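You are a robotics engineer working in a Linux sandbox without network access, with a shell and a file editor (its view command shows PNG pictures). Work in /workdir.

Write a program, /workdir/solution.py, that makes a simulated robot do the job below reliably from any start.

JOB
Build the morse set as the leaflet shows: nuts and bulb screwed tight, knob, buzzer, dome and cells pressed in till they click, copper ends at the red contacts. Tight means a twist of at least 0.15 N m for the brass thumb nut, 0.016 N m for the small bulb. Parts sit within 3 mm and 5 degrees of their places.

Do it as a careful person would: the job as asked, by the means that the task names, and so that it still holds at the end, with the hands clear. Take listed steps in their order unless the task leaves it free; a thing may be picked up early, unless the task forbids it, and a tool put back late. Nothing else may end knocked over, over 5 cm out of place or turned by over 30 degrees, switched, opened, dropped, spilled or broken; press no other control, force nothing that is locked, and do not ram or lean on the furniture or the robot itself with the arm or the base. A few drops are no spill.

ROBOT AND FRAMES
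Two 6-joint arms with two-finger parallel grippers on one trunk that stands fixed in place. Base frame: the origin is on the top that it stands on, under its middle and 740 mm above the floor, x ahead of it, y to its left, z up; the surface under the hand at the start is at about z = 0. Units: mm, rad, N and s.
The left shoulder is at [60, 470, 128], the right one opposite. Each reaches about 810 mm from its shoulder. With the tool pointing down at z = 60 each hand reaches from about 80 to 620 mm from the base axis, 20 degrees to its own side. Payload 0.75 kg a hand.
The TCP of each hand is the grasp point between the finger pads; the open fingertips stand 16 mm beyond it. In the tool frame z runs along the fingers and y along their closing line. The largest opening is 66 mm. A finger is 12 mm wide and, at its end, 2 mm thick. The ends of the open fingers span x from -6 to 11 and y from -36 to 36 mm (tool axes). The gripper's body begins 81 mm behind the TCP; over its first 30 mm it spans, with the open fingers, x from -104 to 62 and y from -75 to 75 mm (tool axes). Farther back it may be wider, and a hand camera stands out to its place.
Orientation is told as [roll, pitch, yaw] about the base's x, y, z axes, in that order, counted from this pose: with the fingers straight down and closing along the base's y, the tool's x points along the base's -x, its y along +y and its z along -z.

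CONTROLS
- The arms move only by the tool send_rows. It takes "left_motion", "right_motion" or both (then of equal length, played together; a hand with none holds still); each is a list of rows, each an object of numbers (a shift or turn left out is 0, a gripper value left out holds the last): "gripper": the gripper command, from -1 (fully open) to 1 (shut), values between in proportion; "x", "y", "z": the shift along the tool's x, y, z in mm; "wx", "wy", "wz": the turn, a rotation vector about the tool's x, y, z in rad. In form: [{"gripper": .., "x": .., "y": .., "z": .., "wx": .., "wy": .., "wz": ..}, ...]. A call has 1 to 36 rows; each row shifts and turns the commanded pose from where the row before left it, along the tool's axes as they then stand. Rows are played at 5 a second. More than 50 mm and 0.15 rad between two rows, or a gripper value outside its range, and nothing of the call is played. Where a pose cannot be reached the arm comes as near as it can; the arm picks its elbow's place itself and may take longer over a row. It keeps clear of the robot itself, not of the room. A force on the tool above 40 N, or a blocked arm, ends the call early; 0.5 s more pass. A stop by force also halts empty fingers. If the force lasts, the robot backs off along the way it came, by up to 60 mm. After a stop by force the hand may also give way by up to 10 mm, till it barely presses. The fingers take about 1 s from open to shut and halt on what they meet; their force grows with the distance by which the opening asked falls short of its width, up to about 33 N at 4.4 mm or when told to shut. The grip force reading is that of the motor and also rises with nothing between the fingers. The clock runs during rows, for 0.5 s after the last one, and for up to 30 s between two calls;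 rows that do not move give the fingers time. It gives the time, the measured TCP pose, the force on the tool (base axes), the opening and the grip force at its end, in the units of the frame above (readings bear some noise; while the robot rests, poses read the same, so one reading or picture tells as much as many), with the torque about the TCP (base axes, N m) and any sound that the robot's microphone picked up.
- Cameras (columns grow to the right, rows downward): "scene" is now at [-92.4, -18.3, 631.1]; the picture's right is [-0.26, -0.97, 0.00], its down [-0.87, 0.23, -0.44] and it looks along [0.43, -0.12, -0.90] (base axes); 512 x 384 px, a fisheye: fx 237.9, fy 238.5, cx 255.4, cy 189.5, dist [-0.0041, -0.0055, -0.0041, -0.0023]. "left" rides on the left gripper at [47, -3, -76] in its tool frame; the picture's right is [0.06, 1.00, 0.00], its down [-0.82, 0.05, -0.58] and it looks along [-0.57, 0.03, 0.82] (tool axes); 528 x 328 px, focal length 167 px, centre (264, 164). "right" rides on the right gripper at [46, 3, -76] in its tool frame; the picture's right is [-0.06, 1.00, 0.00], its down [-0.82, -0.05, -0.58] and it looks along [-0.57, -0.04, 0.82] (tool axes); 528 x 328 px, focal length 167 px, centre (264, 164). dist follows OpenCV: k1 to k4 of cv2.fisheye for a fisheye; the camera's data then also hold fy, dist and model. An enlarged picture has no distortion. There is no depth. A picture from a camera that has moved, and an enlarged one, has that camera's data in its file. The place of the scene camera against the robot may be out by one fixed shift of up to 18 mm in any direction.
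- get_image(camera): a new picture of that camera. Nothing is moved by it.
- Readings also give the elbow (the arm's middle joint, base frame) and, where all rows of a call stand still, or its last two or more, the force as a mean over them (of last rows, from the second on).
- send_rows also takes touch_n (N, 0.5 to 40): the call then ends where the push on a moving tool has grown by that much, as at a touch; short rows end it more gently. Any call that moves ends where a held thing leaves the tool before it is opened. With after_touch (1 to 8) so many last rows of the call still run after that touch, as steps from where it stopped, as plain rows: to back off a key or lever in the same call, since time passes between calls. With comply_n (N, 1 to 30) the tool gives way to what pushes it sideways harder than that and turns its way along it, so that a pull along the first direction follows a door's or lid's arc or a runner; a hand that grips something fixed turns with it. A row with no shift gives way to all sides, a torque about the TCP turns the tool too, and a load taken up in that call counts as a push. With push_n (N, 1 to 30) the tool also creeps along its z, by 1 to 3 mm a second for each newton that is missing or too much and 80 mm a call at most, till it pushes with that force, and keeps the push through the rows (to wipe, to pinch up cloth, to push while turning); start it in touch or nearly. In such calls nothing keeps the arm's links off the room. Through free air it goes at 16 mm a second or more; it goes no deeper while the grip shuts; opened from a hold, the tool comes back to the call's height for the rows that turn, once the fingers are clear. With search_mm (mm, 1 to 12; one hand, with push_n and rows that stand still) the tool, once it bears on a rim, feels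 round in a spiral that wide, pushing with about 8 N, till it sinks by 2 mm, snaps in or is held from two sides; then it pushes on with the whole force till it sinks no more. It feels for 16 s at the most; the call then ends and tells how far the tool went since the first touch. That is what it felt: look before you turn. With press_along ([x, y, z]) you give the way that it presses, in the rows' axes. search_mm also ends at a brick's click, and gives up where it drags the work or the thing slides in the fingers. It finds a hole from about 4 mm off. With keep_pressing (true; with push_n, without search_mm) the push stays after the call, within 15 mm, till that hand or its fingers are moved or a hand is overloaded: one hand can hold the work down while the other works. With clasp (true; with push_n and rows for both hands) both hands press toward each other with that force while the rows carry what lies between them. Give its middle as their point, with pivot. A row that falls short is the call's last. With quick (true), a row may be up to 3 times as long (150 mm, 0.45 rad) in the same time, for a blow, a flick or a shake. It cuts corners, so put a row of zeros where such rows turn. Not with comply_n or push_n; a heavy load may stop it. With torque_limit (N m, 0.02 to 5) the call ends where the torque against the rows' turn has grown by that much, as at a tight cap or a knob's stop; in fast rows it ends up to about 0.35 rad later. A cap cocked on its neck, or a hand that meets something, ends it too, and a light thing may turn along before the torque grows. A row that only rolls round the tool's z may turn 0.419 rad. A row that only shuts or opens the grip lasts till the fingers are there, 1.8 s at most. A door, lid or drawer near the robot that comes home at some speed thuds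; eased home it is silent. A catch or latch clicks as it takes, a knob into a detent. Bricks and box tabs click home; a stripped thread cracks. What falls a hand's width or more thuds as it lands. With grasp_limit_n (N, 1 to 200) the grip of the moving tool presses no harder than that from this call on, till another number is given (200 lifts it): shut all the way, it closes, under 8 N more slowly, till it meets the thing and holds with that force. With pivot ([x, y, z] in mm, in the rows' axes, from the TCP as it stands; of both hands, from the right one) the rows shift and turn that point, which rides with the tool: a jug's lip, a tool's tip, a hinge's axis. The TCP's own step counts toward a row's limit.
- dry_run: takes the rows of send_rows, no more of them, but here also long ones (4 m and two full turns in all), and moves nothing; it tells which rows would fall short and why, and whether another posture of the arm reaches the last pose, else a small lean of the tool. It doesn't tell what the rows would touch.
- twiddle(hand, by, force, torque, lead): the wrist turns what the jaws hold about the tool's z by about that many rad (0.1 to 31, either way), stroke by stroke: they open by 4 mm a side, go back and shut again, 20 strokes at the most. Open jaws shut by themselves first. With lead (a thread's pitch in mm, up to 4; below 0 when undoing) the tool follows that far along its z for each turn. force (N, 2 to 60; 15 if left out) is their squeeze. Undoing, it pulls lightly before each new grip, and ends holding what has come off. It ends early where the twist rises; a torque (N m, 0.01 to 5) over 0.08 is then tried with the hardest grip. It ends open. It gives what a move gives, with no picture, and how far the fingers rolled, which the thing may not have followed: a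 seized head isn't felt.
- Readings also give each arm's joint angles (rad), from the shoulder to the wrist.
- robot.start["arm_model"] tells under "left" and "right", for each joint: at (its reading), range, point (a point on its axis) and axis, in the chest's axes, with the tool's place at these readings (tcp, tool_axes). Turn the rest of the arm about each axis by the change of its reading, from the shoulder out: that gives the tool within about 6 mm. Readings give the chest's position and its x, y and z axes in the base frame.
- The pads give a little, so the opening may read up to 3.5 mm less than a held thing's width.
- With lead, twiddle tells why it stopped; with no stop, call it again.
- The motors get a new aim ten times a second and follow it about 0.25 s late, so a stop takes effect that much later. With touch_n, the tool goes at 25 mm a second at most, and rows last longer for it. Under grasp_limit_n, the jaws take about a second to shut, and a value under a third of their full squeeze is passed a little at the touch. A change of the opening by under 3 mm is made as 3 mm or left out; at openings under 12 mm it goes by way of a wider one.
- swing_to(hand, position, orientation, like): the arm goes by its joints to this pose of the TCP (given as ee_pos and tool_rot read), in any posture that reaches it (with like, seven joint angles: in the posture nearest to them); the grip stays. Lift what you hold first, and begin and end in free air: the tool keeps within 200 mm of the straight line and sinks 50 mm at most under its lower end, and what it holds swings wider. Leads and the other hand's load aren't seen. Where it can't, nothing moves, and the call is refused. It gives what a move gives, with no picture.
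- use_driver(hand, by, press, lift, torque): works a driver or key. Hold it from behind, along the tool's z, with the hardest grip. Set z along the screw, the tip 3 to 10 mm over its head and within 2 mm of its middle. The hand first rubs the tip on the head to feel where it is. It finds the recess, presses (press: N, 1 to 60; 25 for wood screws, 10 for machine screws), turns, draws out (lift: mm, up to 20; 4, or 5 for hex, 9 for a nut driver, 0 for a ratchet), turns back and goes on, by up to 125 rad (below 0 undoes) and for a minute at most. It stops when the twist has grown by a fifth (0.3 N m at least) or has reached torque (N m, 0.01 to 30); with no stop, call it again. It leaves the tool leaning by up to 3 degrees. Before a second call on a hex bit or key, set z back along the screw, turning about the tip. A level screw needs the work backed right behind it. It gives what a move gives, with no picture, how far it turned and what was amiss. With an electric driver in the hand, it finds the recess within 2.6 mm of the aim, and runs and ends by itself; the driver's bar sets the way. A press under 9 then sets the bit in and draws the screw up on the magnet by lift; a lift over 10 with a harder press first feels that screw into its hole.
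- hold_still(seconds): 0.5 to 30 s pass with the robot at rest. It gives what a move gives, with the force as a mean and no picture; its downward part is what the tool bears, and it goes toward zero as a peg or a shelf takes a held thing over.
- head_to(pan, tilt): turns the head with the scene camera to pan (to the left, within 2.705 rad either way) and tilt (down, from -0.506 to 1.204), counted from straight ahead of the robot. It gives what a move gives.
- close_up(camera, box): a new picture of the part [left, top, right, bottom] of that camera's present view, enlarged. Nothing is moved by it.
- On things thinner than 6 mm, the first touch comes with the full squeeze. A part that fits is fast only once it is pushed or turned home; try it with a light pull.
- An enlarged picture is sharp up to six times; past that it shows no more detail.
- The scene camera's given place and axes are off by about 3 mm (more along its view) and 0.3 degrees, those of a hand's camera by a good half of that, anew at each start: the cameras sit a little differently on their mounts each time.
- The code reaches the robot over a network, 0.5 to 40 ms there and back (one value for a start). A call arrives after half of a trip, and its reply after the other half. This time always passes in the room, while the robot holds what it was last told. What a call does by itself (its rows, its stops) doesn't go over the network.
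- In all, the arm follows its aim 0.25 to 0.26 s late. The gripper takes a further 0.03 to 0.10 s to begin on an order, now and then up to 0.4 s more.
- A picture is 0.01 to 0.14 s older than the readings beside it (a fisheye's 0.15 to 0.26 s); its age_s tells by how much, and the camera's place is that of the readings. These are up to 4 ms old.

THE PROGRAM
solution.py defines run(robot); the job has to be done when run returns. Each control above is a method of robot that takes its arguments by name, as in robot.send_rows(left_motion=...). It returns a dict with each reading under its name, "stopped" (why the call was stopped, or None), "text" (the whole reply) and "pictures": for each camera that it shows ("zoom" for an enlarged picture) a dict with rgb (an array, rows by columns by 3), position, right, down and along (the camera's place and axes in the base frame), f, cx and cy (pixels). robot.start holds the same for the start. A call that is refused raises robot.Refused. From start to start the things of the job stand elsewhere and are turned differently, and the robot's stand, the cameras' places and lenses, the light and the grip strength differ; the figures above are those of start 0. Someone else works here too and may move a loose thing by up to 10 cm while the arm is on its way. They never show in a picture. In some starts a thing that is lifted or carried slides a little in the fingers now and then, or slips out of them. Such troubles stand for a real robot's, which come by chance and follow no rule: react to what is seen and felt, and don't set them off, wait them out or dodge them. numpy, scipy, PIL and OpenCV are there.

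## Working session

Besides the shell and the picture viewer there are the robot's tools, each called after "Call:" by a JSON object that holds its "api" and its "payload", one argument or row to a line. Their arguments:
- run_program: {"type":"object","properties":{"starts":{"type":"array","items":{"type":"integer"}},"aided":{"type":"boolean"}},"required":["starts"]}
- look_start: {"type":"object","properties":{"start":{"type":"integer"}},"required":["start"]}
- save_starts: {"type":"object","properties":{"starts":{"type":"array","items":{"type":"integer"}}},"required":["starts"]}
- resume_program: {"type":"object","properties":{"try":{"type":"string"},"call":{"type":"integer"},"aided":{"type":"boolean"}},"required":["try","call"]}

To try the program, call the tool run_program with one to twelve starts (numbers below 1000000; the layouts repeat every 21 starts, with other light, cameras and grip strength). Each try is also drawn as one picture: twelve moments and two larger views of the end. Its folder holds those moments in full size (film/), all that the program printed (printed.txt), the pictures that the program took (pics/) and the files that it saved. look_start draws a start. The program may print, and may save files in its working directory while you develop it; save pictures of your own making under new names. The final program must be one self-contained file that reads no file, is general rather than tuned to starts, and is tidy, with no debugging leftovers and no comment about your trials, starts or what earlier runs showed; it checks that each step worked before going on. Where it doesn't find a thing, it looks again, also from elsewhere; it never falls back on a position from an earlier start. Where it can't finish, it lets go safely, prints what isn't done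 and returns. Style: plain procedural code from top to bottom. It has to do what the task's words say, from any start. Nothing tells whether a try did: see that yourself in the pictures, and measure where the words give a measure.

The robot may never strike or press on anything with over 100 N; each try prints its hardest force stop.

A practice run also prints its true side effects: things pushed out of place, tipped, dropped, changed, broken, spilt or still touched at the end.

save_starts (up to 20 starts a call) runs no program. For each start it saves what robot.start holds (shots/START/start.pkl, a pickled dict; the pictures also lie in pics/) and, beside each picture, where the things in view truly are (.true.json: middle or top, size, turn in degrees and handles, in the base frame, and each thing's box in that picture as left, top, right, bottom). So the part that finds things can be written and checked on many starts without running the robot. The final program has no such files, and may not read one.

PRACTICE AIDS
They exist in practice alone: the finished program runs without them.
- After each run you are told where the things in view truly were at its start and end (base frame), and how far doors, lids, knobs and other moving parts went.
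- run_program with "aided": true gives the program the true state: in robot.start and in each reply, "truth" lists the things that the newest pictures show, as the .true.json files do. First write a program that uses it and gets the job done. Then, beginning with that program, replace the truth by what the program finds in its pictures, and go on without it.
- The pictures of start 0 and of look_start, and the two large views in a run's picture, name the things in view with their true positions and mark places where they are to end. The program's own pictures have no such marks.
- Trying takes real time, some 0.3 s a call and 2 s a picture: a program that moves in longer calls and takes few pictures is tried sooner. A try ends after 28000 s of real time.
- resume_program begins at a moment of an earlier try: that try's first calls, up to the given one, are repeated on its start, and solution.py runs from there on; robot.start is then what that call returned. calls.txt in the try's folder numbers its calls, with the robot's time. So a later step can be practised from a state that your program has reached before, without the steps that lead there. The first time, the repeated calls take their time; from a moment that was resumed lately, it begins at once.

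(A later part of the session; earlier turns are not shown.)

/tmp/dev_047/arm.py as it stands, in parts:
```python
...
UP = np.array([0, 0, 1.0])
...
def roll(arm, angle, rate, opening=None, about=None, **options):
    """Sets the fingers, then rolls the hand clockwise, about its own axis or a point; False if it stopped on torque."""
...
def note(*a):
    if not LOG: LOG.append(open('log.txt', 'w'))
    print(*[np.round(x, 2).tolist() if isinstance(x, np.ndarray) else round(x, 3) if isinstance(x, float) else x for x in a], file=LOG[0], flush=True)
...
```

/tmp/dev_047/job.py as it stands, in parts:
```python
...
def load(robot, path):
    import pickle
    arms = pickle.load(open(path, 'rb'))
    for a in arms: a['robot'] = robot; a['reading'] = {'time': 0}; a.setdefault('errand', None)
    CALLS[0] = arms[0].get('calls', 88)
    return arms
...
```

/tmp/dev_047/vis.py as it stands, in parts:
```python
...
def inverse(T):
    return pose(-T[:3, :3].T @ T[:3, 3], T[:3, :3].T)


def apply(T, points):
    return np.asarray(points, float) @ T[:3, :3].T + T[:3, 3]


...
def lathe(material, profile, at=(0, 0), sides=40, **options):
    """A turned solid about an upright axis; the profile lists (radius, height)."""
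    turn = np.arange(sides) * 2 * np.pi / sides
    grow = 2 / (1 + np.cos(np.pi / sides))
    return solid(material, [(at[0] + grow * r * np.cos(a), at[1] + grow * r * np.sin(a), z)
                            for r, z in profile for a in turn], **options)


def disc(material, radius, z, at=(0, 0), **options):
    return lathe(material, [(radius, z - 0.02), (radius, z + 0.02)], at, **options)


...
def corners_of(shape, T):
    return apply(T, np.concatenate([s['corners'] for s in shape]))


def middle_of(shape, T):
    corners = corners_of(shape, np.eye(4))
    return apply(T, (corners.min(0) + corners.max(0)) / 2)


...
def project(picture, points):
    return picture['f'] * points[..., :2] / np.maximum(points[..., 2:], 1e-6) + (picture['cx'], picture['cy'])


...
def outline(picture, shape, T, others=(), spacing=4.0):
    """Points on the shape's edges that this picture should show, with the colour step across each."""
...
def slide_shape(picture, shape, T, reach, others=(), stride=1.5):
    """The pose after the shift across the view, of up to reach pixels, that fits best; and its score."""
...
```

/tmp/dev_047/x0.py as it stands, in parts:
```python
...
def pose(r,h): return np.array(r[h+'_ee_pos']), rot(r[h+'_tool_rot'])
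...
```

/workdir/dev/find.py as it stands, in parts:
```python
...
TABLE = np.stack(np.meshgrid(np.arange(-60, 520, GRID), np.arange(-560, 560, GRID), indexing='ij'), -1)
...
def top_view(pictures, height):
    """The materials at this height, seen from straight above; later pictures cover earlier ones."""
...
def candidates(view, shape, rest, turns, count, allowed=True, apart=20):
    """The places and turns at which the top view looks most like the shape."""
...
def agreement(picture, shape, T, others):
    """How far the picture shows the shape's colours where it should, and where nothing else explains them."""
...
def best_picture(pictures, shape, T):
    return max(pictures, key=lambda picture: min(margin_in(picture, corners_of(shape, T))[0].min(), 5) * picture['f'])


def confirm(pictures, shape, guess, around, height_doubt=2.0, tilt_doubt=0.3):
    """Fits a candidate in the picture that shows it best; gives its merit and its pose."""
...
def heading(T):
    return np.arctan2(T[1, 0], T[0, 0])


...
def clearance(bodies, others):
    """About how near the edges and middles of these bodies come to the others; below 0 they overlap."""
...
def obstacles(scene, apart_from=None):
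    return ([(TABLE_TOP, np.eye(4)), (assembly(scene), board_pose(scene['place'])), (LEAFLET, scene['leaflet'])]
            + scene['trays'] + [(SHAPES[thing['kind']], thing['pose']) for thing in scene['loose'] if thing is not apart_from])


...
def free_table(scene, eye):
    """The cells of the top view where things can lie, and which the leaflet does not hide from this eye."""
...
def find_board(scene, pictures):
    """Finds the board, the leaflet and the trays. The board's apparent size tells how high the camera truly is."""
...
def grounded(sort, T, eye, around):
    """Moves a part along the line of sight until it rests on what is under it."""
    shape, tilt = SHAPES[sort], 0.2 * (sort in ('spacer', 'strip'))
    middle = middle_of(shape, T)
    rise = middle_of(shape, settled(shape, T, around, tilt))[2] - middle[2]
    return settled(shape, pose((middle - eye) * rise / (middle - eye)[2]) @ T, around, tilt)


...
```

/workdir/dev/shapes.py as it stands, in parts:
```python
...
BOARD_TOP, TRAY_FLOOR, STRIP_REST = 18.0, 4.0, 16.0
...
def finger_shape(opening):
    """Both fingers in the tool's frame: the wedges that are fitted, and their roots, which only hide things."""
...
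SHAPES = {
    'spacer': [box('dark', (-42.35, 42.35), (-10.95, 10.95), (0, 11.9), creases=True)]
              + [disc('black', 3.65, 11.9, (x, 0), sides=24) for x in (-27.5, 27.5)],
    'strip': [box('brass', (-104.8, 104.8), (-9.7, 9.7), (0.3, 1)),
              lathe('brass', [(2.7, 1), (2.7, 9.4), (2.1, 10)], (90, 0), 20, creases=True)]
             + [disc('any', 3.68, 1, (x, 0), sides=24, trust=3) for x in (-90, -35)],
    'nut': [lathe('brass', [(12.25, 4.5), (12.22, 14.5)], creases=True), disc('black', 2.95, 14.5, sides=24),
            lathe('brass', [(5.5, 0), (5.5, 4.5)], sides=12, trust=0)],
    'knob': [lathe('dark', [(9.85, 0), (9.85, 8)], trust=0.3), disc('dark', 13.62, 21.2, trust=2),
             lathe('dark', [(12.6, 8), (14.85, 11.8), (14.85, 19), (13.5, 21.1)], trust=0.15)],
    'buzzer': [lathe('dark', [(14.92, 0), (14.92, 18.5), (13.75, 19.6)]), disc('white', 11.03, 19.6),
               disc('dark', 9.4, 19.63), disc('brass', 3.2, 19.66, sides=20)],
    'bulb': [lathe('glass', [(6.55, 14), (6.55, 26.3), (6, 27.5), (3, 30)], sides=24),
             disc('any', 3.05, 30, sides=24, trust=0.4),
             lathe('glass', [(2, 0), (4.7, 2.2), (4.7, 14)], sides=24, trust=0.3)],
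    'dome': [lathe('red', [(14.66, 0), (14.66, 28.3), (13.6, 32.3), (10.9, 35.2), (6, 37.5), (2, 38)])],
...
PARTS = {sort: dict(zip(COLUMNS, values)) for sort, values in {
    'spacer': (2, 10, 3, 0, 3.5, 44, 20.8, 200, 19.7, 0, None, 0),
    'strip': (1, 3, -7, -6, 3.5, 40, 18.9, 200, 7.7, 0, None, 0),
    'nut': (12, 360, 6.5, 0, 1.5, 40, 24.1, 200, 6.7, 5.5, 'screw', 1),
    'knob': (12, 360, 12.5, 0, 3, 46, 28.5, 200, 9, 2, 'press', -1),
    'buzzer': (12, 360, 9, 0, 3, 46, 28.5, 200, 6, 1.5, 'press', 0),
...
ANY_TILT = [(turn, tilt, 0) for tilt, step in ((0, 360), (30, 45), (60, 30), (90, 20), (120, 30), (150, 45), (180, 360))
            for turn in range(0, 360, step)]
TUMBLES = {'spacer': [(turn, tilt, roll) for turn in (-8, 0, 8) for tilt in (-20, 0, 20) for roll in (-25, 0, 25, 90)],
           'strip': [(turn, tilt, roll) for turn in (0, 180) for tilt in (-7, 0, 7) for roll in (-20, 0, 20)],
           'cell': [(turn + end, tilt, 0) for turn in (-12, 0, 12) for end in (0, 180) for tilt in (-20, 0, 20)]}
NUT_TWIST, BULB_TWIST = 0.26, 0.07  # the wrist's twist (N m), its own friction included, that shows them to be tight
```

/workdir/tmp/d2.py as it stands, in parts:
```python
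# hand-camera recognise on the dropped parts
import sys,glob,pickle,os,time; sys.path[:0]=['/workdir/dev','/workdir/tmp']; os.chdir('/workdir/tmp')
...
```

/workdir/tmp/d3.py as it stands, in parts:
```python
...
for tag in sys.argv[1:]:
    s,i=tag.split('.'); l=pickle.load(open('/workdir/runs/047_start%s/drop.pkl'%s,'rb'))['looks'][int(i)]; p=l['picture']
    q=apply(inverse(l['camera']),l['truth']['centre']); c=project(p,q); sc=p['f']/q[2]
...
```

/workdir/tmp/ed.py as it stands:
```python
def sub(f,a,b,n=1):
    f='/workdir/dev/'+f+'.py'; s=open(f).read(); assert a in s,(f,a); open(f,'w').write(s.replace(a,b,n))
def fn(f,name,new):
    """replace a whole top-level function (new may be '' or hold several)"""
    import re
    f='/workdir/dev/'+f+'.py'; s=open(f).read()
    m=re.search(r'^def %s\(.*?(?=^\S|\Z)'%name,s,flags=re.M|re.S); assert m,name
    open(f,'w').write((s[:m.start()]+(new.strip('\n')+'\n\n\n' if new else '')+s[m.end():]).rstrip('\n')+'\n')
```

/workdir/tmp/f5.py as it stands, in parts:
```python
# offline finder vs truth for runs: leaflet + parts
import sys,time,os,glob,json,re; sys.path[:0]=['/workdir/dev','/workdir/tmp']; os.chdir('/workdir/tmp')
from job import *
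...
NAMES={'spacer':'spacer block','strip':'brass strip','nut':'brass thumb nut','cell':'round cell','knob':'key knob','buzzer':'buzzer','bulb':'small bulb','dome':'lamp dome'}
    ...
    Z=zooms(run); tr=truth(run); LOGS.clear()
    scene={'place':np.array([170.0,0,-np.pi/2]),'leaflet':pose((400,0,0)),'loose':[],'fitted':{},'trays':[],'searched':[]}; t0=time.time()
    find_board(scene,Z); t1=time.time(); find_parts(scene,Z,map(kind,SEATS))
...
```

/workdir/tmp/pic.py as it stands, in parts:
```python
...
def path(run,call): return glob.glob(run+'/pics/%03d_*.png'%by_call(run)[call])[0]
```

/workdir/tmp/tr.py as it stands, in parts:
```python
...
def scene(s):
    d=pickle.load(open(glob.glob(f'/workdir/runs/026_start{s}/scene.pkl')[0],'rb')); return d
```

View /workdir/tmp/a.png

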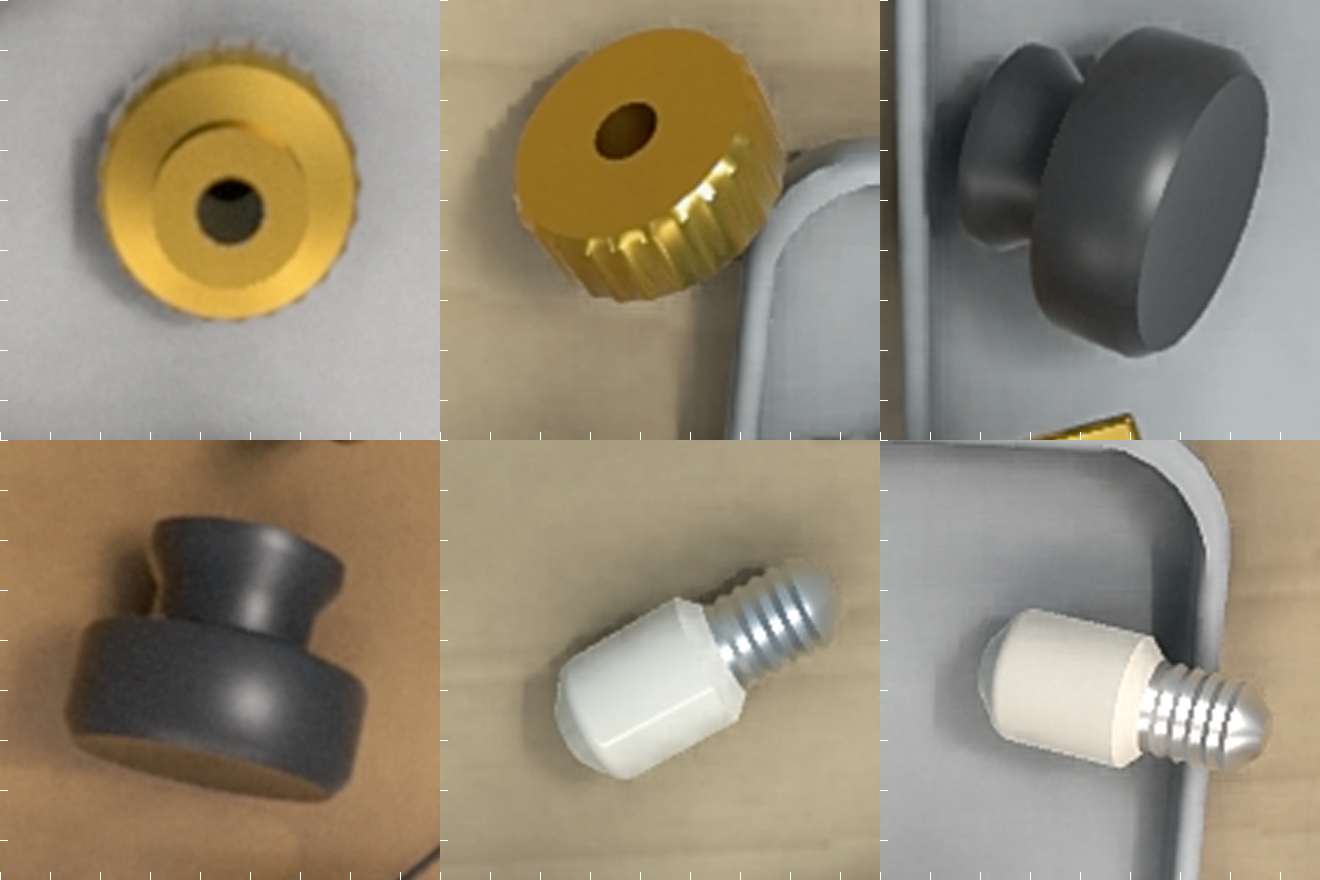

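```bash
cd /workdir && cat > tmp/e4.py <<'E'
import sys; sys.path.insert(0,'/workdir/tmp')
from ed import *
sub('shapes',"""            lathe('brass', [(5.5, 0), (5.5, 4.5)], sides=12, trust=0)],
""","""            lathe('brass', [(7.4, 0), (7.4, 4.5)], sides=24, creases=True), disc('black', 3.05, 0, sides=24)],
""")
sub('shapes',"""    'knob': [lathe('dark', [(9.85, 0), (9.85, 8)], trust=0.3), disc('dark', 13.62, 21.2, trust=2),
             lathe('dark', [(12.6, 8), (14.85, 11.8), (14.85, 19), (13.5, 21.1)], trust=0.15)],
""","""    'knob': [lathe('dark', [(9.85, 0), (9.85, 1.5), (7.5, 6)], trust=0.3, creases=True), disc('black', 3, 0, sides=24),
             lathe('dark', [(7.5, 6), (7.5, 11)], sides=24, trust=0.3), disc('dark', 13.62, 21.2, trust=2),
             lathe('dark', [(13.2, 10.4), (14.85, 12), (14.85, 19), (13.5, 21.1)], trust=0.15)],
""")
sub('shapes',"[(6.55, 14), (6.55, 26.3)","[(4.8, 13), (6.55, 15), (6.55, 26.3)")
sub('shapes',"lathe('glass', [(2, 0), (4.7, 2.2), (4.7, 14)]","lathe('any', [(2, 0), (4.5, 2.4), (4.5, 13)]")
sub('shapes',"NUT_TWIST, BULB","""# The pitches and rolls (degrees) in which a part is at rest on a flat top.
STANCES = {'spacer': [(0, 0), (0, 90)], 'strip': [(0, 0)], 'nut': [(0, 0), (41, 0), (90, 0), (180, 0)],
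           'knob': [(0, 0), (61, 0), (90, 0), (180, 0)], 'buzzer': [(0, 0), (90, 0), (180, 0)],
           'bulb': [(0, 0), (90, 0), (180, 0)], 'dome': [(0, 0), (90, 0)], 'cell': [(0, 0)]}
NUT_TWIST, BULB""")
fn('find','recognise','''
def attitude(sort, T):
    """A part's heading, pitch and roll, leaving out any turn of a round part about its own axis."""
    if PARTS[sort]['alike'] > 2:
        return np.array([np.arctan2(T[1, 2], T[0, 2]), np.arccos(np.clip(T[2, 2], -1, 1)), 0])
    return np.array([heading(T), -np.arcsin(np.clip(T[2, 0], -1, 1)), np.arctan2(T[2, 1], T[2, 2]) * (sort != 'cell')])


def posed(sort, middle, angles):
    """The pose of a part that has its middle here, and this heading, pitch and roll."""
    return pose(middle, Rotation.from_euler('ZYX', angles).as_matrix()) @ pose(-middle_of(SHAPES[sort], np.eye(4)))


def recognise(pictures, sort, guess, around, reach, count):
    """The merit and the pose of a part within reach (mm) of the guess, which may lie in any way.

    The pose that explains the most edges wins; those in which the part would be at rest on a flat top are favoured."""
    shape = [dict(s, trust=float(s['trust'] > 0)) for s in SHAPES[sort]]
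    picture, middle = best_picture(pictures, shape, guess), middle_of(shape, guess)
    to_camera = inverse(picture['pose'])
    others = [(body, to_camera @ T) for body, T in around]
    pixels = reach * picture['f'] / apply(to_camera, middle)[2]
    slid = [slide_shape(picture, shape, to_camera @ posed(sort, middle, angles), pixels, others, max(1, pixels / 14))
            for angles in np.radians(TUMBLES.get(sort, ANY_TILT)) + (heading(guess), 0, 0)]
    fits = []
    for T, _ in sorted(slid, key=lambda found: -found[1])[:count]:
        fits.append((*confirm([picture], shape, picture['pose'] @ T, around, 4, 12), 0.85))
        turn, *tilts = attitude(sort, fits[-1][1])
        stance = min(np.radians(STANCES[sort]), key=lambda stance: np.abs(stance - tilts).sum())
        T = grounded(sort, posed(sort, middle_of(shape, fits[-1][1]), (turn, *stance)), picture['pose'][:3, 3], around)
        fits.append((*confirm([picture], shape, T, around), 1))
    merit, T, _ = max(fits, key=lambda fit: fit[2] * fit[0] * len(outline(picture, shape, to_camera @ fit[1], others)['points']) ** 0.5)
    return merit, posed(sort, middle_of(shape, T), attitude(sort, T))
''')
E
python tmp/e4.py; export OMP_NUM_THREADS=1; sed -i 's/if (tt and sort!=.cell.) or abs(tilt)>6:/if abs(tilt-tt*(sort!="cell"))>8:/' tmp/d2.py; python tmp/d2.py
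```

```text
bulb 1.0s: 10.2 0.72 52/90(1,3,-1) | 12.0 0.71 90/90(7,2,-1) | 2.2 0.68 89/90(-4,-1,1) | 3.0 0.61 179/180(2,-2,1) | 5.1 0.53 90/90(-2,2,0) | 6.1 0.63 90/111(4,3,0) | 
buzzer 1.7s: 10.3 0.86 0/0(2,2,0) | 12.4 0.96 90/90(4,2,-0) | 2.4 0.89 30/30(-2,-2,-1) | 3.2 0.90 0/0(1,-1,-0) | 5.2 0.82 0/0(-2,3,-0) | 6.3 0.81 0/0(4,3,0) | 
cell 1.1s: 10.1 0.83 0/114(2,1,-2) | 10.4 0.81 0/67(5,1,-3) | 12.1 0.87 1/157(6,4,0) | 12.2 0.73 0/177(5,5,0) | 2.0 0.85 0/0(-3,-3,0) | 2.1 0.84 0/7(-1,-2,-3) | 3.1 0.84 0/0(1,2,1) | 3.3 0.86 0/31(-1,3,1) | 5.3 0.82 0/180(-2,2,-0) | 5.4 0.85 0/113(-1,3,-5) | 6.2 0.78 0/7(6,3,-2) | 6.4 0.75 0/134(3,3,0) | 
dome 1.6s: 10.0 0.61 0/0(-1,2,1) | 12.3 0.71 0/0(3,4,-0) | 2.3 0.78 90/90(-2,-1,-1) | 5.0 0.76 90/90(-1,2,-3) | 6.0 0.63 0/0(5,3,1) | 
knob 1.7s: 10.8 0.68 60/10(10,4,-0) | 12.8 0.77 60/61(-4,0,1) | 2.6 1.00 0/0(-2,1,-1) | 3.4 0.72 57/61(1,1,-2) | 5.8 1.00 0/0(3,5,1) | 6.7 0.99 0/0(1,3,-1) | 
nut 1.3s: 10.6 0.76 0/0(6,2,2) | 10.9 0.67 0/0(7,2,-1) | 12.6 0.66 62/61(-3,-0,-3) | 12.9 0.88 168/0(-6,3,5) | 2.7 0.62 179/180(-3,1,1) | 2.8 0.83 19/0(-2,1,1) | 3.6 0.82 12/0(2,1,1) | 3.7 0.76 24/0(3,-0,2) | 5.6 0.59 41/41(1,4,-0) | 5.7 0.77 169/0(1,4,7) | 6.5 0.08 59/90(2,4,1) | 6.8 0.83 168/0(-1,3,6) | 
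spacer 1.8s: 10.7 0.44 20/24(15,-11,14) | 12.7 0.96 7/11(-5,4,-2) | 2.5 0.73 17/0(-5,0,6) | 3.5 0.66 0/0(1,0,-1) | 5.5 0.99 90/90(1,2,0) | 6.6 0.79 27/28(1,3,-0) | 
strip 1.3s: 10.5 0.73 14/6(3,1,3) | 12.5 0.80 4/9(-5,1,9) | 2.9 0.43 0/0(-3,0,-0) | 3.8 0.70 0/0(2,1,-1) | 5.9 0.80 0/0(3,3,3) | 6.9 0.68 0/0(-0,3,3) | 
```

```bash
cd /workdir && cat > tmp/d4.py <<'E'
import sys,glob,pickle,os,time; sys.path[:0]=['/workdir/dev','/workdir/tmp']; os.chdir('/workdir/tmp')
from job import *
import find
from f5 import NAMES
SORT={v:k for k,v in NAMES.items()}
ims=[]
for tag in sys.argv[1:]:
    s,i=tag.split('.'); d=pickle.load(open('/workdir/runs/047_start%s/drop.pkl'%s,'rb')); l=d['looks'][int(i)]
    t=l['truth']; sort=SORT[t['name']]; shape=SHAPES[sort]
    p=l['picture']; p['pose']=l['camera']; sc=d['scene']; sc['loose']=[]
    around=obstacles(sc)+[(finger_shape(l['width']),l['camera']@inverse(l['mount']))]
    yaw=np.radians(t['yaw']+(90 if sort=='cell' else 0)+3)
    guess=pose(np.array(t['centre'])+(3,-3,2),(0,0,yaw))@pose(-middle_of(shape,np.eye(4)))
    rec=[]; plain=confirm
    def spy(*a):
        m,T=plain(*a); tc=inverse(p['pose']); o=[(b,tc@U) for b,U in around]
        ag=agreement(p,a[1],tc@T,o); mk=outline(p,a[1],tc@T,o)
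        rec.append((len(a)==4,np.degrees(attitude(sort,T)[1:].sum()),m/max(ag,1e-6),ag,len(mk['points']),mk,T)); return m,T
    find.confirm=spy; recognise([p],sort,guess,around,14,8); find.confirm=plain
    seen=set(); print(tag,'true',t['tilt'],end=': ')
    for r in sorted(rec,key=lambda r:-r[2]*r[3]*r[4]**.5):
        key=(r[0],round(r[1]/6))
        if key in seen or len(seen)>=4: continue
        seen.add(key); print('%s%d sh %.2f ag %.2f n %d'%('S' if r[0] else 'f',*r[1:5]),end=' | ')
        q=apply(inverse(l['camera']),middle_of(shape,r[6])); c=project(p,q); sc_=p['f']/q[2]; k=7 if sort not in('spacer','strip') else 3
        M=np.array([[sc_/k,0,c[0]-130/k*sc_],[0,sc_/k,c[1]-130/k*sc_]]); im=cv2.warpAffine(p['rgb'],M,(260,260),flags=cv2.INTER_CUBIC|cv2.WARP_INVERSE_MAP)
        for u in (r[5]['pixels']-.5-M[:,2])/M[0,0]: cv2.circle(im,tuple(u.round().astype(int)),1,(0,255,0),-1)
        cv2.putText(im,'%s %s%d'%(tag,'S' if r[0] else 'f',r[1]),(2,14),0,.5,(255,0,0),1); ims.append(im[...,::-1])
    while len(ims)%4: ims.append(0*ims[0])
    print()
cv2.imwrite('a.png',np.vstack([np.hstack(ims[i:i+4]) for i in range(0,len(ims),4)]))
E
python tmp/d4.py 12.9 3.7 2.7 10.2
```

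```text
12.9 true 0: f168 sh 0.95 ag 0.92 n 106 | f11 sh 0.92 ag 0.92 n 109 | f18 sh 0.90 ag 0.91 n 110 | f26 sh 0.87 ag 0.89 n 119 | 
3.7 true 0: f24 sh 0.84 ag 0.90 n 112 | f156 sh 0.78 ag 0.89 n 120 | f12 sh 0.77 ag 0.91 n 113 | f166 sh 0.78 ag 0.92 n 107 | 
2.7 true 180: f10 sh 0.88 ag 0.87 n 102 | f19 sh 0.85 ag 0.87 n 109 | f170 sh 0.79 ag 0.89 n 120 | S179 sh 0.71 ag 0.88 n 153 | 
10.2 true 90: f52 sh 0.80 ag 0.89 n 92 | f66 sh 0.76 ag 0.88 n 93 | f83 sh 0.74 ag 0.88 n 87 | S89 sh 0.67 ag 0.89 n 90 | 
```

View /workdir/tmp/a.png

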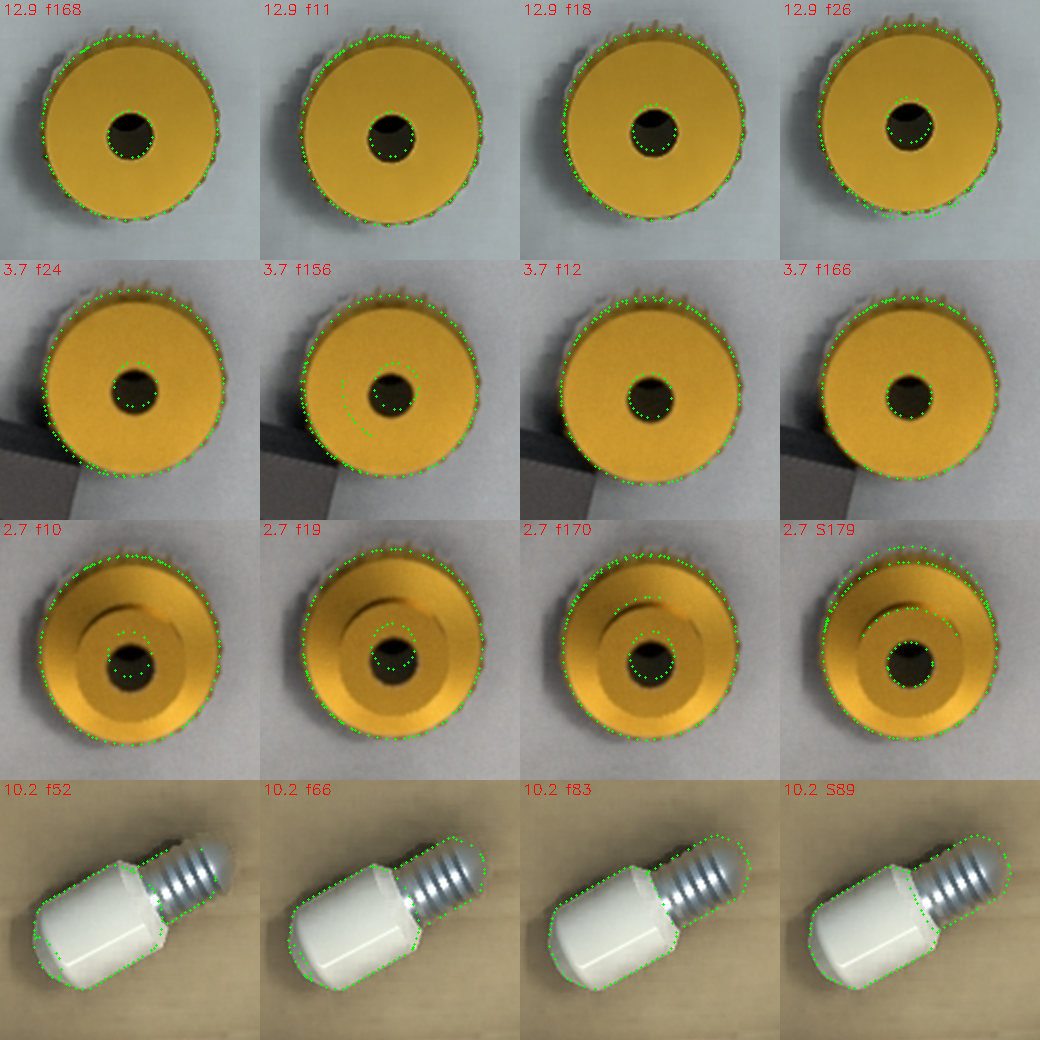

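```bash
cd /workdir && cat > tmp/e5.py <<'E'
import sys; sys.path.insert(0,'/workdir/tmp')
from ed import *
sub('shapes',"""            lathe('brass', [(7.4, 0), (7.4, 4.5)], sides=24, creases=True), disc('black', 3.05, 0, sides=24)],
""","""            lathe('brass', [(7.3, 0.1), (7.3, 4.5)], sides=24), disc('any', 7.4, 0.03), disc('black', 3.05, 0, sides=24)],
""")
sub('find',"around, 4, 12), 0.85))","around, 4, 12), 0.72))")
E
python tmp/e5.py; export OMP_NUM_THREADS=1; python tmp/d2.py; python tmp/d4.py 12.9 3.7 2.7 5.7
```

```text
bulb 1.0s: 10.2 0.59 89/90(-0,4,2) | 12.0 0.71 90/90(7,2,-1) | 2.2 0.68 89/90(-4,-1,1) | 3.0 0.61 179/180(2,-2,1) | 5.1 0.53 90/90(-2,2,0) | 6.1 0.63 90/111(4,3,0) | 
buzzer 1.6s: 10.3 0.86 0/0(2,2,0) | 12.4 0.96 90/90(4,2,-0) | 2.4 0.89 30/30(-2,-2,-1) | 3.2 0.90 0/0(1,-1,-0) | 5.2 0.82 0/0(-2,3,-0) | 6.3 0.81 0/0(4,3,0) | 
cell 1.1s: 10.1 0.83 0/114(2,1,-2) | 10.4 0.81 0/67(5,1,-3) | 12.1 0.74 0/157(6,4,1) | 12.2 0.73 0/177(5,5,0) | 2.0 0.85 0/0(-3,-3,0) | 2.1 0.84 0/7(-1,-2,-3) | 3.1 0.84 0/0(1,2,1) | 3.3 0.86 0/31(-1,3,1) | 5.3 0.82 0/180(-2,2,-0) | 5.4 0.85 0/113(-1,3,-5) | 6.2 0.78 0/7(6,3,-2) | 6.4 0.75 0/134(3,3,0) | 
dome 1.5s: 10.0 0.61 0/0(-1,2,1) | 12.3 0.71 0/0(3,4,-0) | 2.3 0.78 90/90(-2,-1,-1) | 5.0 0.76 90/90(-1,2,-3) | 6.0 0.63 0/0(5,3,1) | 
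knob 1.6s: 10.8 0.68 60/10(10,4,-0) | 12.8 0.77 60/61(-4,0,1) | 2.6 1.00 0/0(-2,1,-1) | 3.4 0.62 60/61(0,1,0) | 5.8 1.00 0/0(3,5,1) | 6.7 0.99 0/0(1,3,-1) | 
nut 1.5s: 10.6 0.76 0/0(6,2,2) | 10.9 0.67 0/0(7,2,-1) | 12.6 0.55 40/61(-6,-2,1) | 12.9 0.64 0/0(-6,3,2) | 2.7 0.60 179/180(-3,1,1) | 2.8 0.65 0/0(-4,1,2) | 3.6 0.64 0/0(2,1,0) | 3.7 0.60 0/0(1,0,1) | 5.6 0.58 41/41(1,4,-0) | 5.7 0.56 0/0(2,4,1) | 6.5 0.07 119/90(5,7,1) | 6.8 0.63 0/0(-0,3,0) | 
spacer 1.9s: 10.7 0.44 20/24(15,-11,14) | 12.7 0.96 7/11(-5,4,-2) | 2.5 0.73 17/0(-5,0,6) | 3.5 0.66 0/0(1,0,-1) | 5.5 0.99 90/90(1,2,0) | 6.6 0.79 27/28(1,3,-0) | 
strip 1.4s: 10.5 0.73 14/6(3,1,3) | 12.5 0.80 4/9(-5,1,9) | 2.9 0.43 0/0(-3,0,-0) | 3.8 0.70 0/0(2,1,-1) | 5.9 0.80 0/0(3,3,3) | 6.9 0.68 0/0(-0,3,3) | 
12.9 true 0: f10 sh 0.93 ag 0.92 n 109 | f18 sh 0.90 ag 0.91 n 110 | f26 sh 0.87 ag 0.89 n 119 | S0 sh 0.73 ag 0.88 n 138 | 
3.7 true 0: f24 sh 0.84 ag 0.90 n 112 | f12 sh 0.77 ag 0.91 n 113 | S0 sh 0.69 ag 0.88 n 133 | f20 sh 0.75 ag 0.91 n 102 | 
2.7 true 180: f176 sh 0.78 ag 0.89 n 156 | S179 sh 0.72 ag 0.83 n 176 | f10 sh 0.88 ag 0.87 n 102 | f19 sh 0.85 ag 0.87 n 109 | 
5.7 true 0: f9 sh 0.85 ag 0.91 n 111 | f18 sh 0.85 ag 0.90 n 107 | f22 sh 0.84 ag 0.90 n 103 | f6 sh 0.70 ag 0.88 n 129 | 
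```

```bash
cd /workdir && cat > tmp/e6.py <<'E'
import sys; sys.path.insert(0,'/workdir/tmp')
from ed import *
fn('find','find_parts','''
def sightings(pictures, sort, around, allowed, fallen):
    """Merits and poses of what looks like a part of this kind, which stands upright unless it may have fallen."""
    shape, eye = SHAPES[sort], pictures[-1]['pose'][:3, 3]
    rest = pose((STRIP_REST if sort == 'strip' else TRAY_FLOOR - corners_of(shape, np.eye(4))[:, 2].min()) * UP)
    heights = corners_of(shape, rest)[:, 2]
    view = top_view(pictures, 0.7 * heights.max() + 0.3 * heights.min())
    turns = np.radians(np.arange(0, 360, PARTS[sort]['turn step']))
    found = []
    for guess in candidates(view, shape, rest, turns, 14 if len(turns) == 1 else 5, allowed):
        guess = grounded(sort, guess, eye, around)
        if fallen:
            found.append(recognise(pictures, sort, guess, around, 12, 3))
        else:
            fits = [confirm(pictures, shape, turned(guess, a), around) for a in (0, np.pi)[:1 + (PARTS[sort]['alike'] == 1)]]
            found += [(merit, pose(T[:3, 3], (0, 0, heading(T)))) for merit, T in fits]
    return [(merit, grounded(sort, T, eye, around)) for merit, T in found if merit > (0.3 if fallen else 0.4)]


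def find_parts(scene, pictures, wanted, fallen=None):
    """Adds to the loose parts those of the wanted kinds that these pictures show; one kind may have fallen."""
    around, allowed, wanted = obstacles(scene), free_table(scene, pictures[-1]['pose'][:3, 3]), list(wanted)
    found = [(merit, T, sort) for sort in dict.fromkeys(wanted)
             for merit, T in sightings(pictures, sort, around, allowed, sort == fallen)]
    for merit, T, sort in sorted(found, key=lambda f: -f[0]):
        mistaken = any(sort == other and np.linalg.norm(middle_of(SHAPES[sort], T) - spot) < 15 for other, spot in scene['mistakes'])
        if sort in wanted and not mistaken and clearance([(SHAPES[sort], T)], around) > -3:
            note('scene', sort, merit, middle_of(SHAPES[sort], T), np.degrees(attitude(sort, T)))
            scene['loose'].append({'kind': sort, 'pose': T, 'fallen': sort == fallen})
            around.append((SHAPES[sort], T))
            wanted.remove(sort)
''')
fn('find','upright','''
def turned(T, angle):
    return T @ pose(rotation=(0, 0, angle))
''')
fn('plan','turned','')
E
python tmp/e6.py; sed -i "s/'searched':\[\]/'mistakes':[]/" tmp/f5.py; cat > tmp/d5.py <<'E'
# scene-camera finder on the dropped parts: each kind in turn is 'fallen', the others are known
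import sys,glob,pickle,os,time; sys.path[:0]=['/workdir/dev','/workdir/tmp']; os.chdir('/workdir/tmp')
from job import *
import find; find.note=lambda *a:None
from f5 import NAMES
from multiprocessing import Pool
only=sys.argv[1].split(',') if len(sys.argv)>1 else list(NAMES)
def one(f):
    d=pickle.load(open(f,'rb')); Z=d['zooms']; tr=d['truth']; tr=tr['things'] if isinstance(tr,dict) else tr
    sc={'place':np.array([170.0,0,-np.pi/2]),'leaflet':pose((400,0,0)),'loose':[],'fitted':{},'trays':[],'mistakes':[]}
    find_board(sc,Z); out=f.split('/')[-2]+': '
    for sort in only:
        al=free_table(sc,Z[-1]['pose'][:3,3]); t0=time.time()
        for t in tr:
            if t['name'] in NAMES.values() and t['name']!=NAMES[sort] and max(t['size'])<100: al&=np.linalg.norm(TABLE-t['centre'][:2],axis=-1)>max(t['size'])/2+6
        S=sorted(sightings(Z,sort,obstacles(sc),al,True),key=lambda s:-s[0]); ts=[t for t in tr if t['name']==NAMES[sort]]
        out+='\n   %s %.0fs true tilt %s: '%(sort,time.time()-t0,[t['tilt'] for t in ts])
        for m,T in S[:len(ts)+2]:
            c=middle_of(SHAPES[sort],T); e=min((np.linalg.norm(c[:2]-t['centre'][:2]) for t in ts),default=-1)
            out+='%.2f %s t%d%s | '%(m,'ok%.0f'%e if e<14 else 'FALSE(%d,%d)'%tuple(c[:2]),np.degrees(np.abs(attitude(sort,T)[1:]).sum()),'' if clearance([(SHAPES[sort], T)], obstacles(sc)) > -3 else ' X')
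    return out
print('\n'.join(Pool(2).map(one,sorted(glob.glob('/workdir/runs/047_*/drop.pkl')))))
E
export OMP_NUM_THREADS=1; time python tmp/d5.py
```

```text
047_start10: 
   spacer 4s true tilt [24]: 0.39 ok8 t20 | 0.32 FALSE(-52,458) t90 | 
   strip 5s true tilt [6]: 0.74 FALSE(159,0) t1 | 0.71 FALSE(151,46) t0 | 0.66 FALSE(153,33) t1 | 
   nut 8s true tilt [0, 0]: 0.60 ok9 t40 | 0.45 ok6 t0 | 0.44 FALSE(158,-26) t89 | 0.39 FALSE(148,24) t89 | 
   cell 2s true tilt [114, 67]: 0.76 ok5 t0 | 0.75 ok5 t0 | 0.68 ok6 t0 | 0.68 ok5 t0 | 
   knob 7s true tilt [10]: 0.52 ok10 t60 | 0.50 FALSE(137,-539) t89 | 0.44 FALSE(120,110) t90 | 
   buzzer 8s true tilt [0]: 0.79 ok6 t0 | 0.66 FALSE(115,119) t90 | 
   bulb 6s true tilt [90]: 0.56 ok4 t90 | 0.33 FALSE(222,15) t154 | 
   dome 9s true tilt [0]: 0.80 ok5 t0 | 0.80 ok5 t0 | 0.80 ok5 t0 | 
047_start12: 
   spacer 4s true tilt [11]: 0.92 ok5 t23 | 0.90 ok5 t23 | 
   strip 5s true tilt [9]: 0.56 FALSE(135,83) t0 | 0.52 ok10 t0 | 0.49 FALSE(132,94) t0 | 
   nut 8s true tilt [0, 61]: 0.79 ok6 t64 | 0.60 ok8 t41 | 0.43 FALSE(158,-7) t89 | 0.33 FALSE(152,4) t90 | 
   cell 2s true tilt [157, 177]: 0.85 ok6 t0 | 0.85 ok6 t0 | 0.75 ok6 t0 | 
   knob 7s true tilt [61]: 0.76 ok6 t60 | 0.55 ok12 t61 | 0.35 FALSE(30,32) t89 | 
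   buzzer 8s true tilt [90]: 0.91 ok6 t90 | 
   bulb 7s true tilt [90]: 0.68 ok6 t89 | 0.56 FALSE(367,245) t89 X | 0.34 FALSE(363,205) t90 X | 
   dome 9s true tilt [0]: 0.75 ok7 t0 | 0.70 ok6 t0 | 0.64 ok12 t54 | 
047_start2: 
   spacer 4s true tilt [0]: 0.84 ok1 t0 | 0.49 FALSE(57,374) t19 | 0.30 FALSE(-47,445) t108 | 
   strip 5s true tilt [0]: 0.89 ok1 t0 | 0.88 ok1 t0 | 0.86 ok1 t0 | 
   nut 7s true tilt [0, 180]: 0.62 ok4 t40 | 0.57 ok1 t40 | 
   cell 2s true tilt [7, 0]: 0.77 ok0 t0 | 0.55 ok1 t0 | 
   knob 8s true tilt [0]: 0.99 ok1 t0 | 0.45 FALSE(71,142) t90 | 0.32 FALSE(131,-544) t61 | 
   buzzer 8s true tilt [30]: 0.84 ok1 t30 | 
   bulb 7s true tilt [90]: 0.90 ok0 t90 | 0.43 FALSE(204,19) t150 | 
   dome 9s true tilt [90]: 0.64 ok2 t90 | 0.64 ok1 t89 | 0.64 ok1 t89 | 
047_start3: 
   spacer 4s true tilt [0]: 0.84 ok6 t0 | 0.50 FALSE(192,172) t0 | 
   strip 5s true tilt [0]: 0.69 ok5 t0 | 0.65 ok5 t0 | 0.64 ok4 t0 | 
   nut 7s true tilt [0, 0]: 0.62 ok4 t40 | 0.62 ok6 t0 | 0.33 FALSE(241,273) t89 | 0.32 FALSE(81,270) t89 | 
   cell 3s true tilt [0, 31]: 0.69 ok5 t0 | 0.69 ok5 t0 | 0.58 ok5 t0 | 0.33 FALSE(328,-200) t8 | 
   knob 8s true tilt [61]: 0.66 ok5 t60 | 0.49 FALSE(128,-548) t90 | 0.48 FALSE(166,175) t61 | 
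   buzzer 8s true tilt [0]: 0.90 ok6 t0 | 0.90 ok6 t0 | 0.38 FALSE(170,171) t90 | 
   bulb 8s true tilt [180]: 0.61 ok6 t179 | 0.33 FALSE(161,21) t155 | 0.31 FALSE(153,79) t150 | 
   dome 10s true tilt [0]: 0.76 ok5 t0 | 0.75 ok5 t0 | 0.74 ok6 t0 | 
047_start5: 
   spacer 4s true tilt [90]: 0.96 ok4 t90 | 0.96 ok5 t90 | 
   strip 5s true tilt [0]: 0.75 ok4 t0 | 0.75 ok4 t0 | 0.75 ok4 t0 | 
   nut 7s true tilt [41, 0]: 0.61 ok5 t40 | 0.59 ok5 t40 | 0.39 FALSE(241,278) t89 | 0.36 FALSE(88,270) t90 | 
   cell 3s true tilt [113, 180]: 0.74 ok5 t0 | 0.55 ok5 t0 | 0.36 FALSE(170,-220) t0 | 
   knob 10s true tilt [0]: 0.99 ok6 t0 | 0.56 FALSE(135,-238) t61 | 0.45 FALSE(-50,423) t61 | 
   buzzer 11s true tilt [0]: 0.77 ok5 t0 | 0.76 ok5 t0 | 
   bulb 9s true tilt [90]: 0.69 ok4 t89 | 0.33 FALSE(278,160) t0 | 
   dome 11s true tilt [90]: 0.59 ok8 t117 | 0.49 ok7 t90 | 0.47 ok7 t90 | 
047_start6: 
   spacer 5s true tilt [28]: 0.59 FALSE(-55,453) t93 | 0.52 ok6 t11 | 
   strip 5s true tilt [0]: 0.66 ok6 t0 | 0.66 ok6 t0 | 0.66 ok6 t0 | 
   nut 8s true tilt [90, 0]: 0.62 ok7 t41 | 0.38 FALSE(256,267) t123 | 0.32 FALSE(88,267) t90 | 0.31 FALSE(104,265) t89 | 
   cell 3s true tilt [7, 134]: 0.67 ok5 t0 | 0.66 ok5 t0 | 0.51 ok6 t0 | 0.44 FALSE(172,-70) t0 | 
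   knob 9s true tilt [0]: 0.99 ok5 t0 | 0.49 FALSE(139,-535) t89 | 0.34 FALSE(37,28) t89 | 
   buzzer 10s true tilt [0]: 0.60 ok6 t0 | 
   bulb 9s true tilt [111]: 0.64 ok7 t90 | 0.40 FALSE(183,83) t143 | 0.34 FALSE(226,21) t154 | 
   dome 11s true tilt [0]: 0.76 ok5 t0 | 0.74 ok8 t63 | 0.69 ok8 t60 | 
real	2m55.570s
user	5m43.299s
sys	0m3.127s
```

```bash
cd /workdir && python - <<'E'
import re,glob,numpy as np,collections
S=collections.defaultdict(list)
for f in glob.glob('/workdir/runs/045_*/log.txt'):
    L=[l for l in open(f) if 'snap' not in l]
    for i,l in enumerate(L):
        if l.startswith('  held'):
            c=[x for x in L[i-2:i] if not x.startswith(' ')]
            S[c[-1].split()[0]].append(max(float(re.search(r' (\d\.\d+) \[',x).group(1)) for x in c))
for k,v in S.items(): print(k,len(v),np.percentile(v,[0,5,25,50,100]).round(2))
import pickle
print(pickle.load(open('/workdir/runs/045_start19/knob.pkl','rb'))[0]['range'])
E
```

```text
spacer 30 [0.81 0.86 0.93 0.94 0.98]
strip 33 [0.91 0.91 0.93 0.95 0.98]
nut 60 [0.61 0.64 0.69 0.74 0.86]
knob 165 [0.8  0.83 0.86 0.88 0.96]
buzzer 34 [0.94 0.95 0.96 0.97 0.99]
bulb 27 [0.75 0.77 0.8  0.83 0.9 ]
dome 39 [0.67 0.69 0.74 0.78 0.86]
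cell 54 [0.67 0.71 0.78 0.81 0.9 ]
[[-3.05433  3.05433]
 [-1.81514  1.22173]
 [ 0.03491  3.10669]
 [-3.05433  3.05433]
 [-1.8326   2.19911]
 [-3.05433  3.05433]]
```

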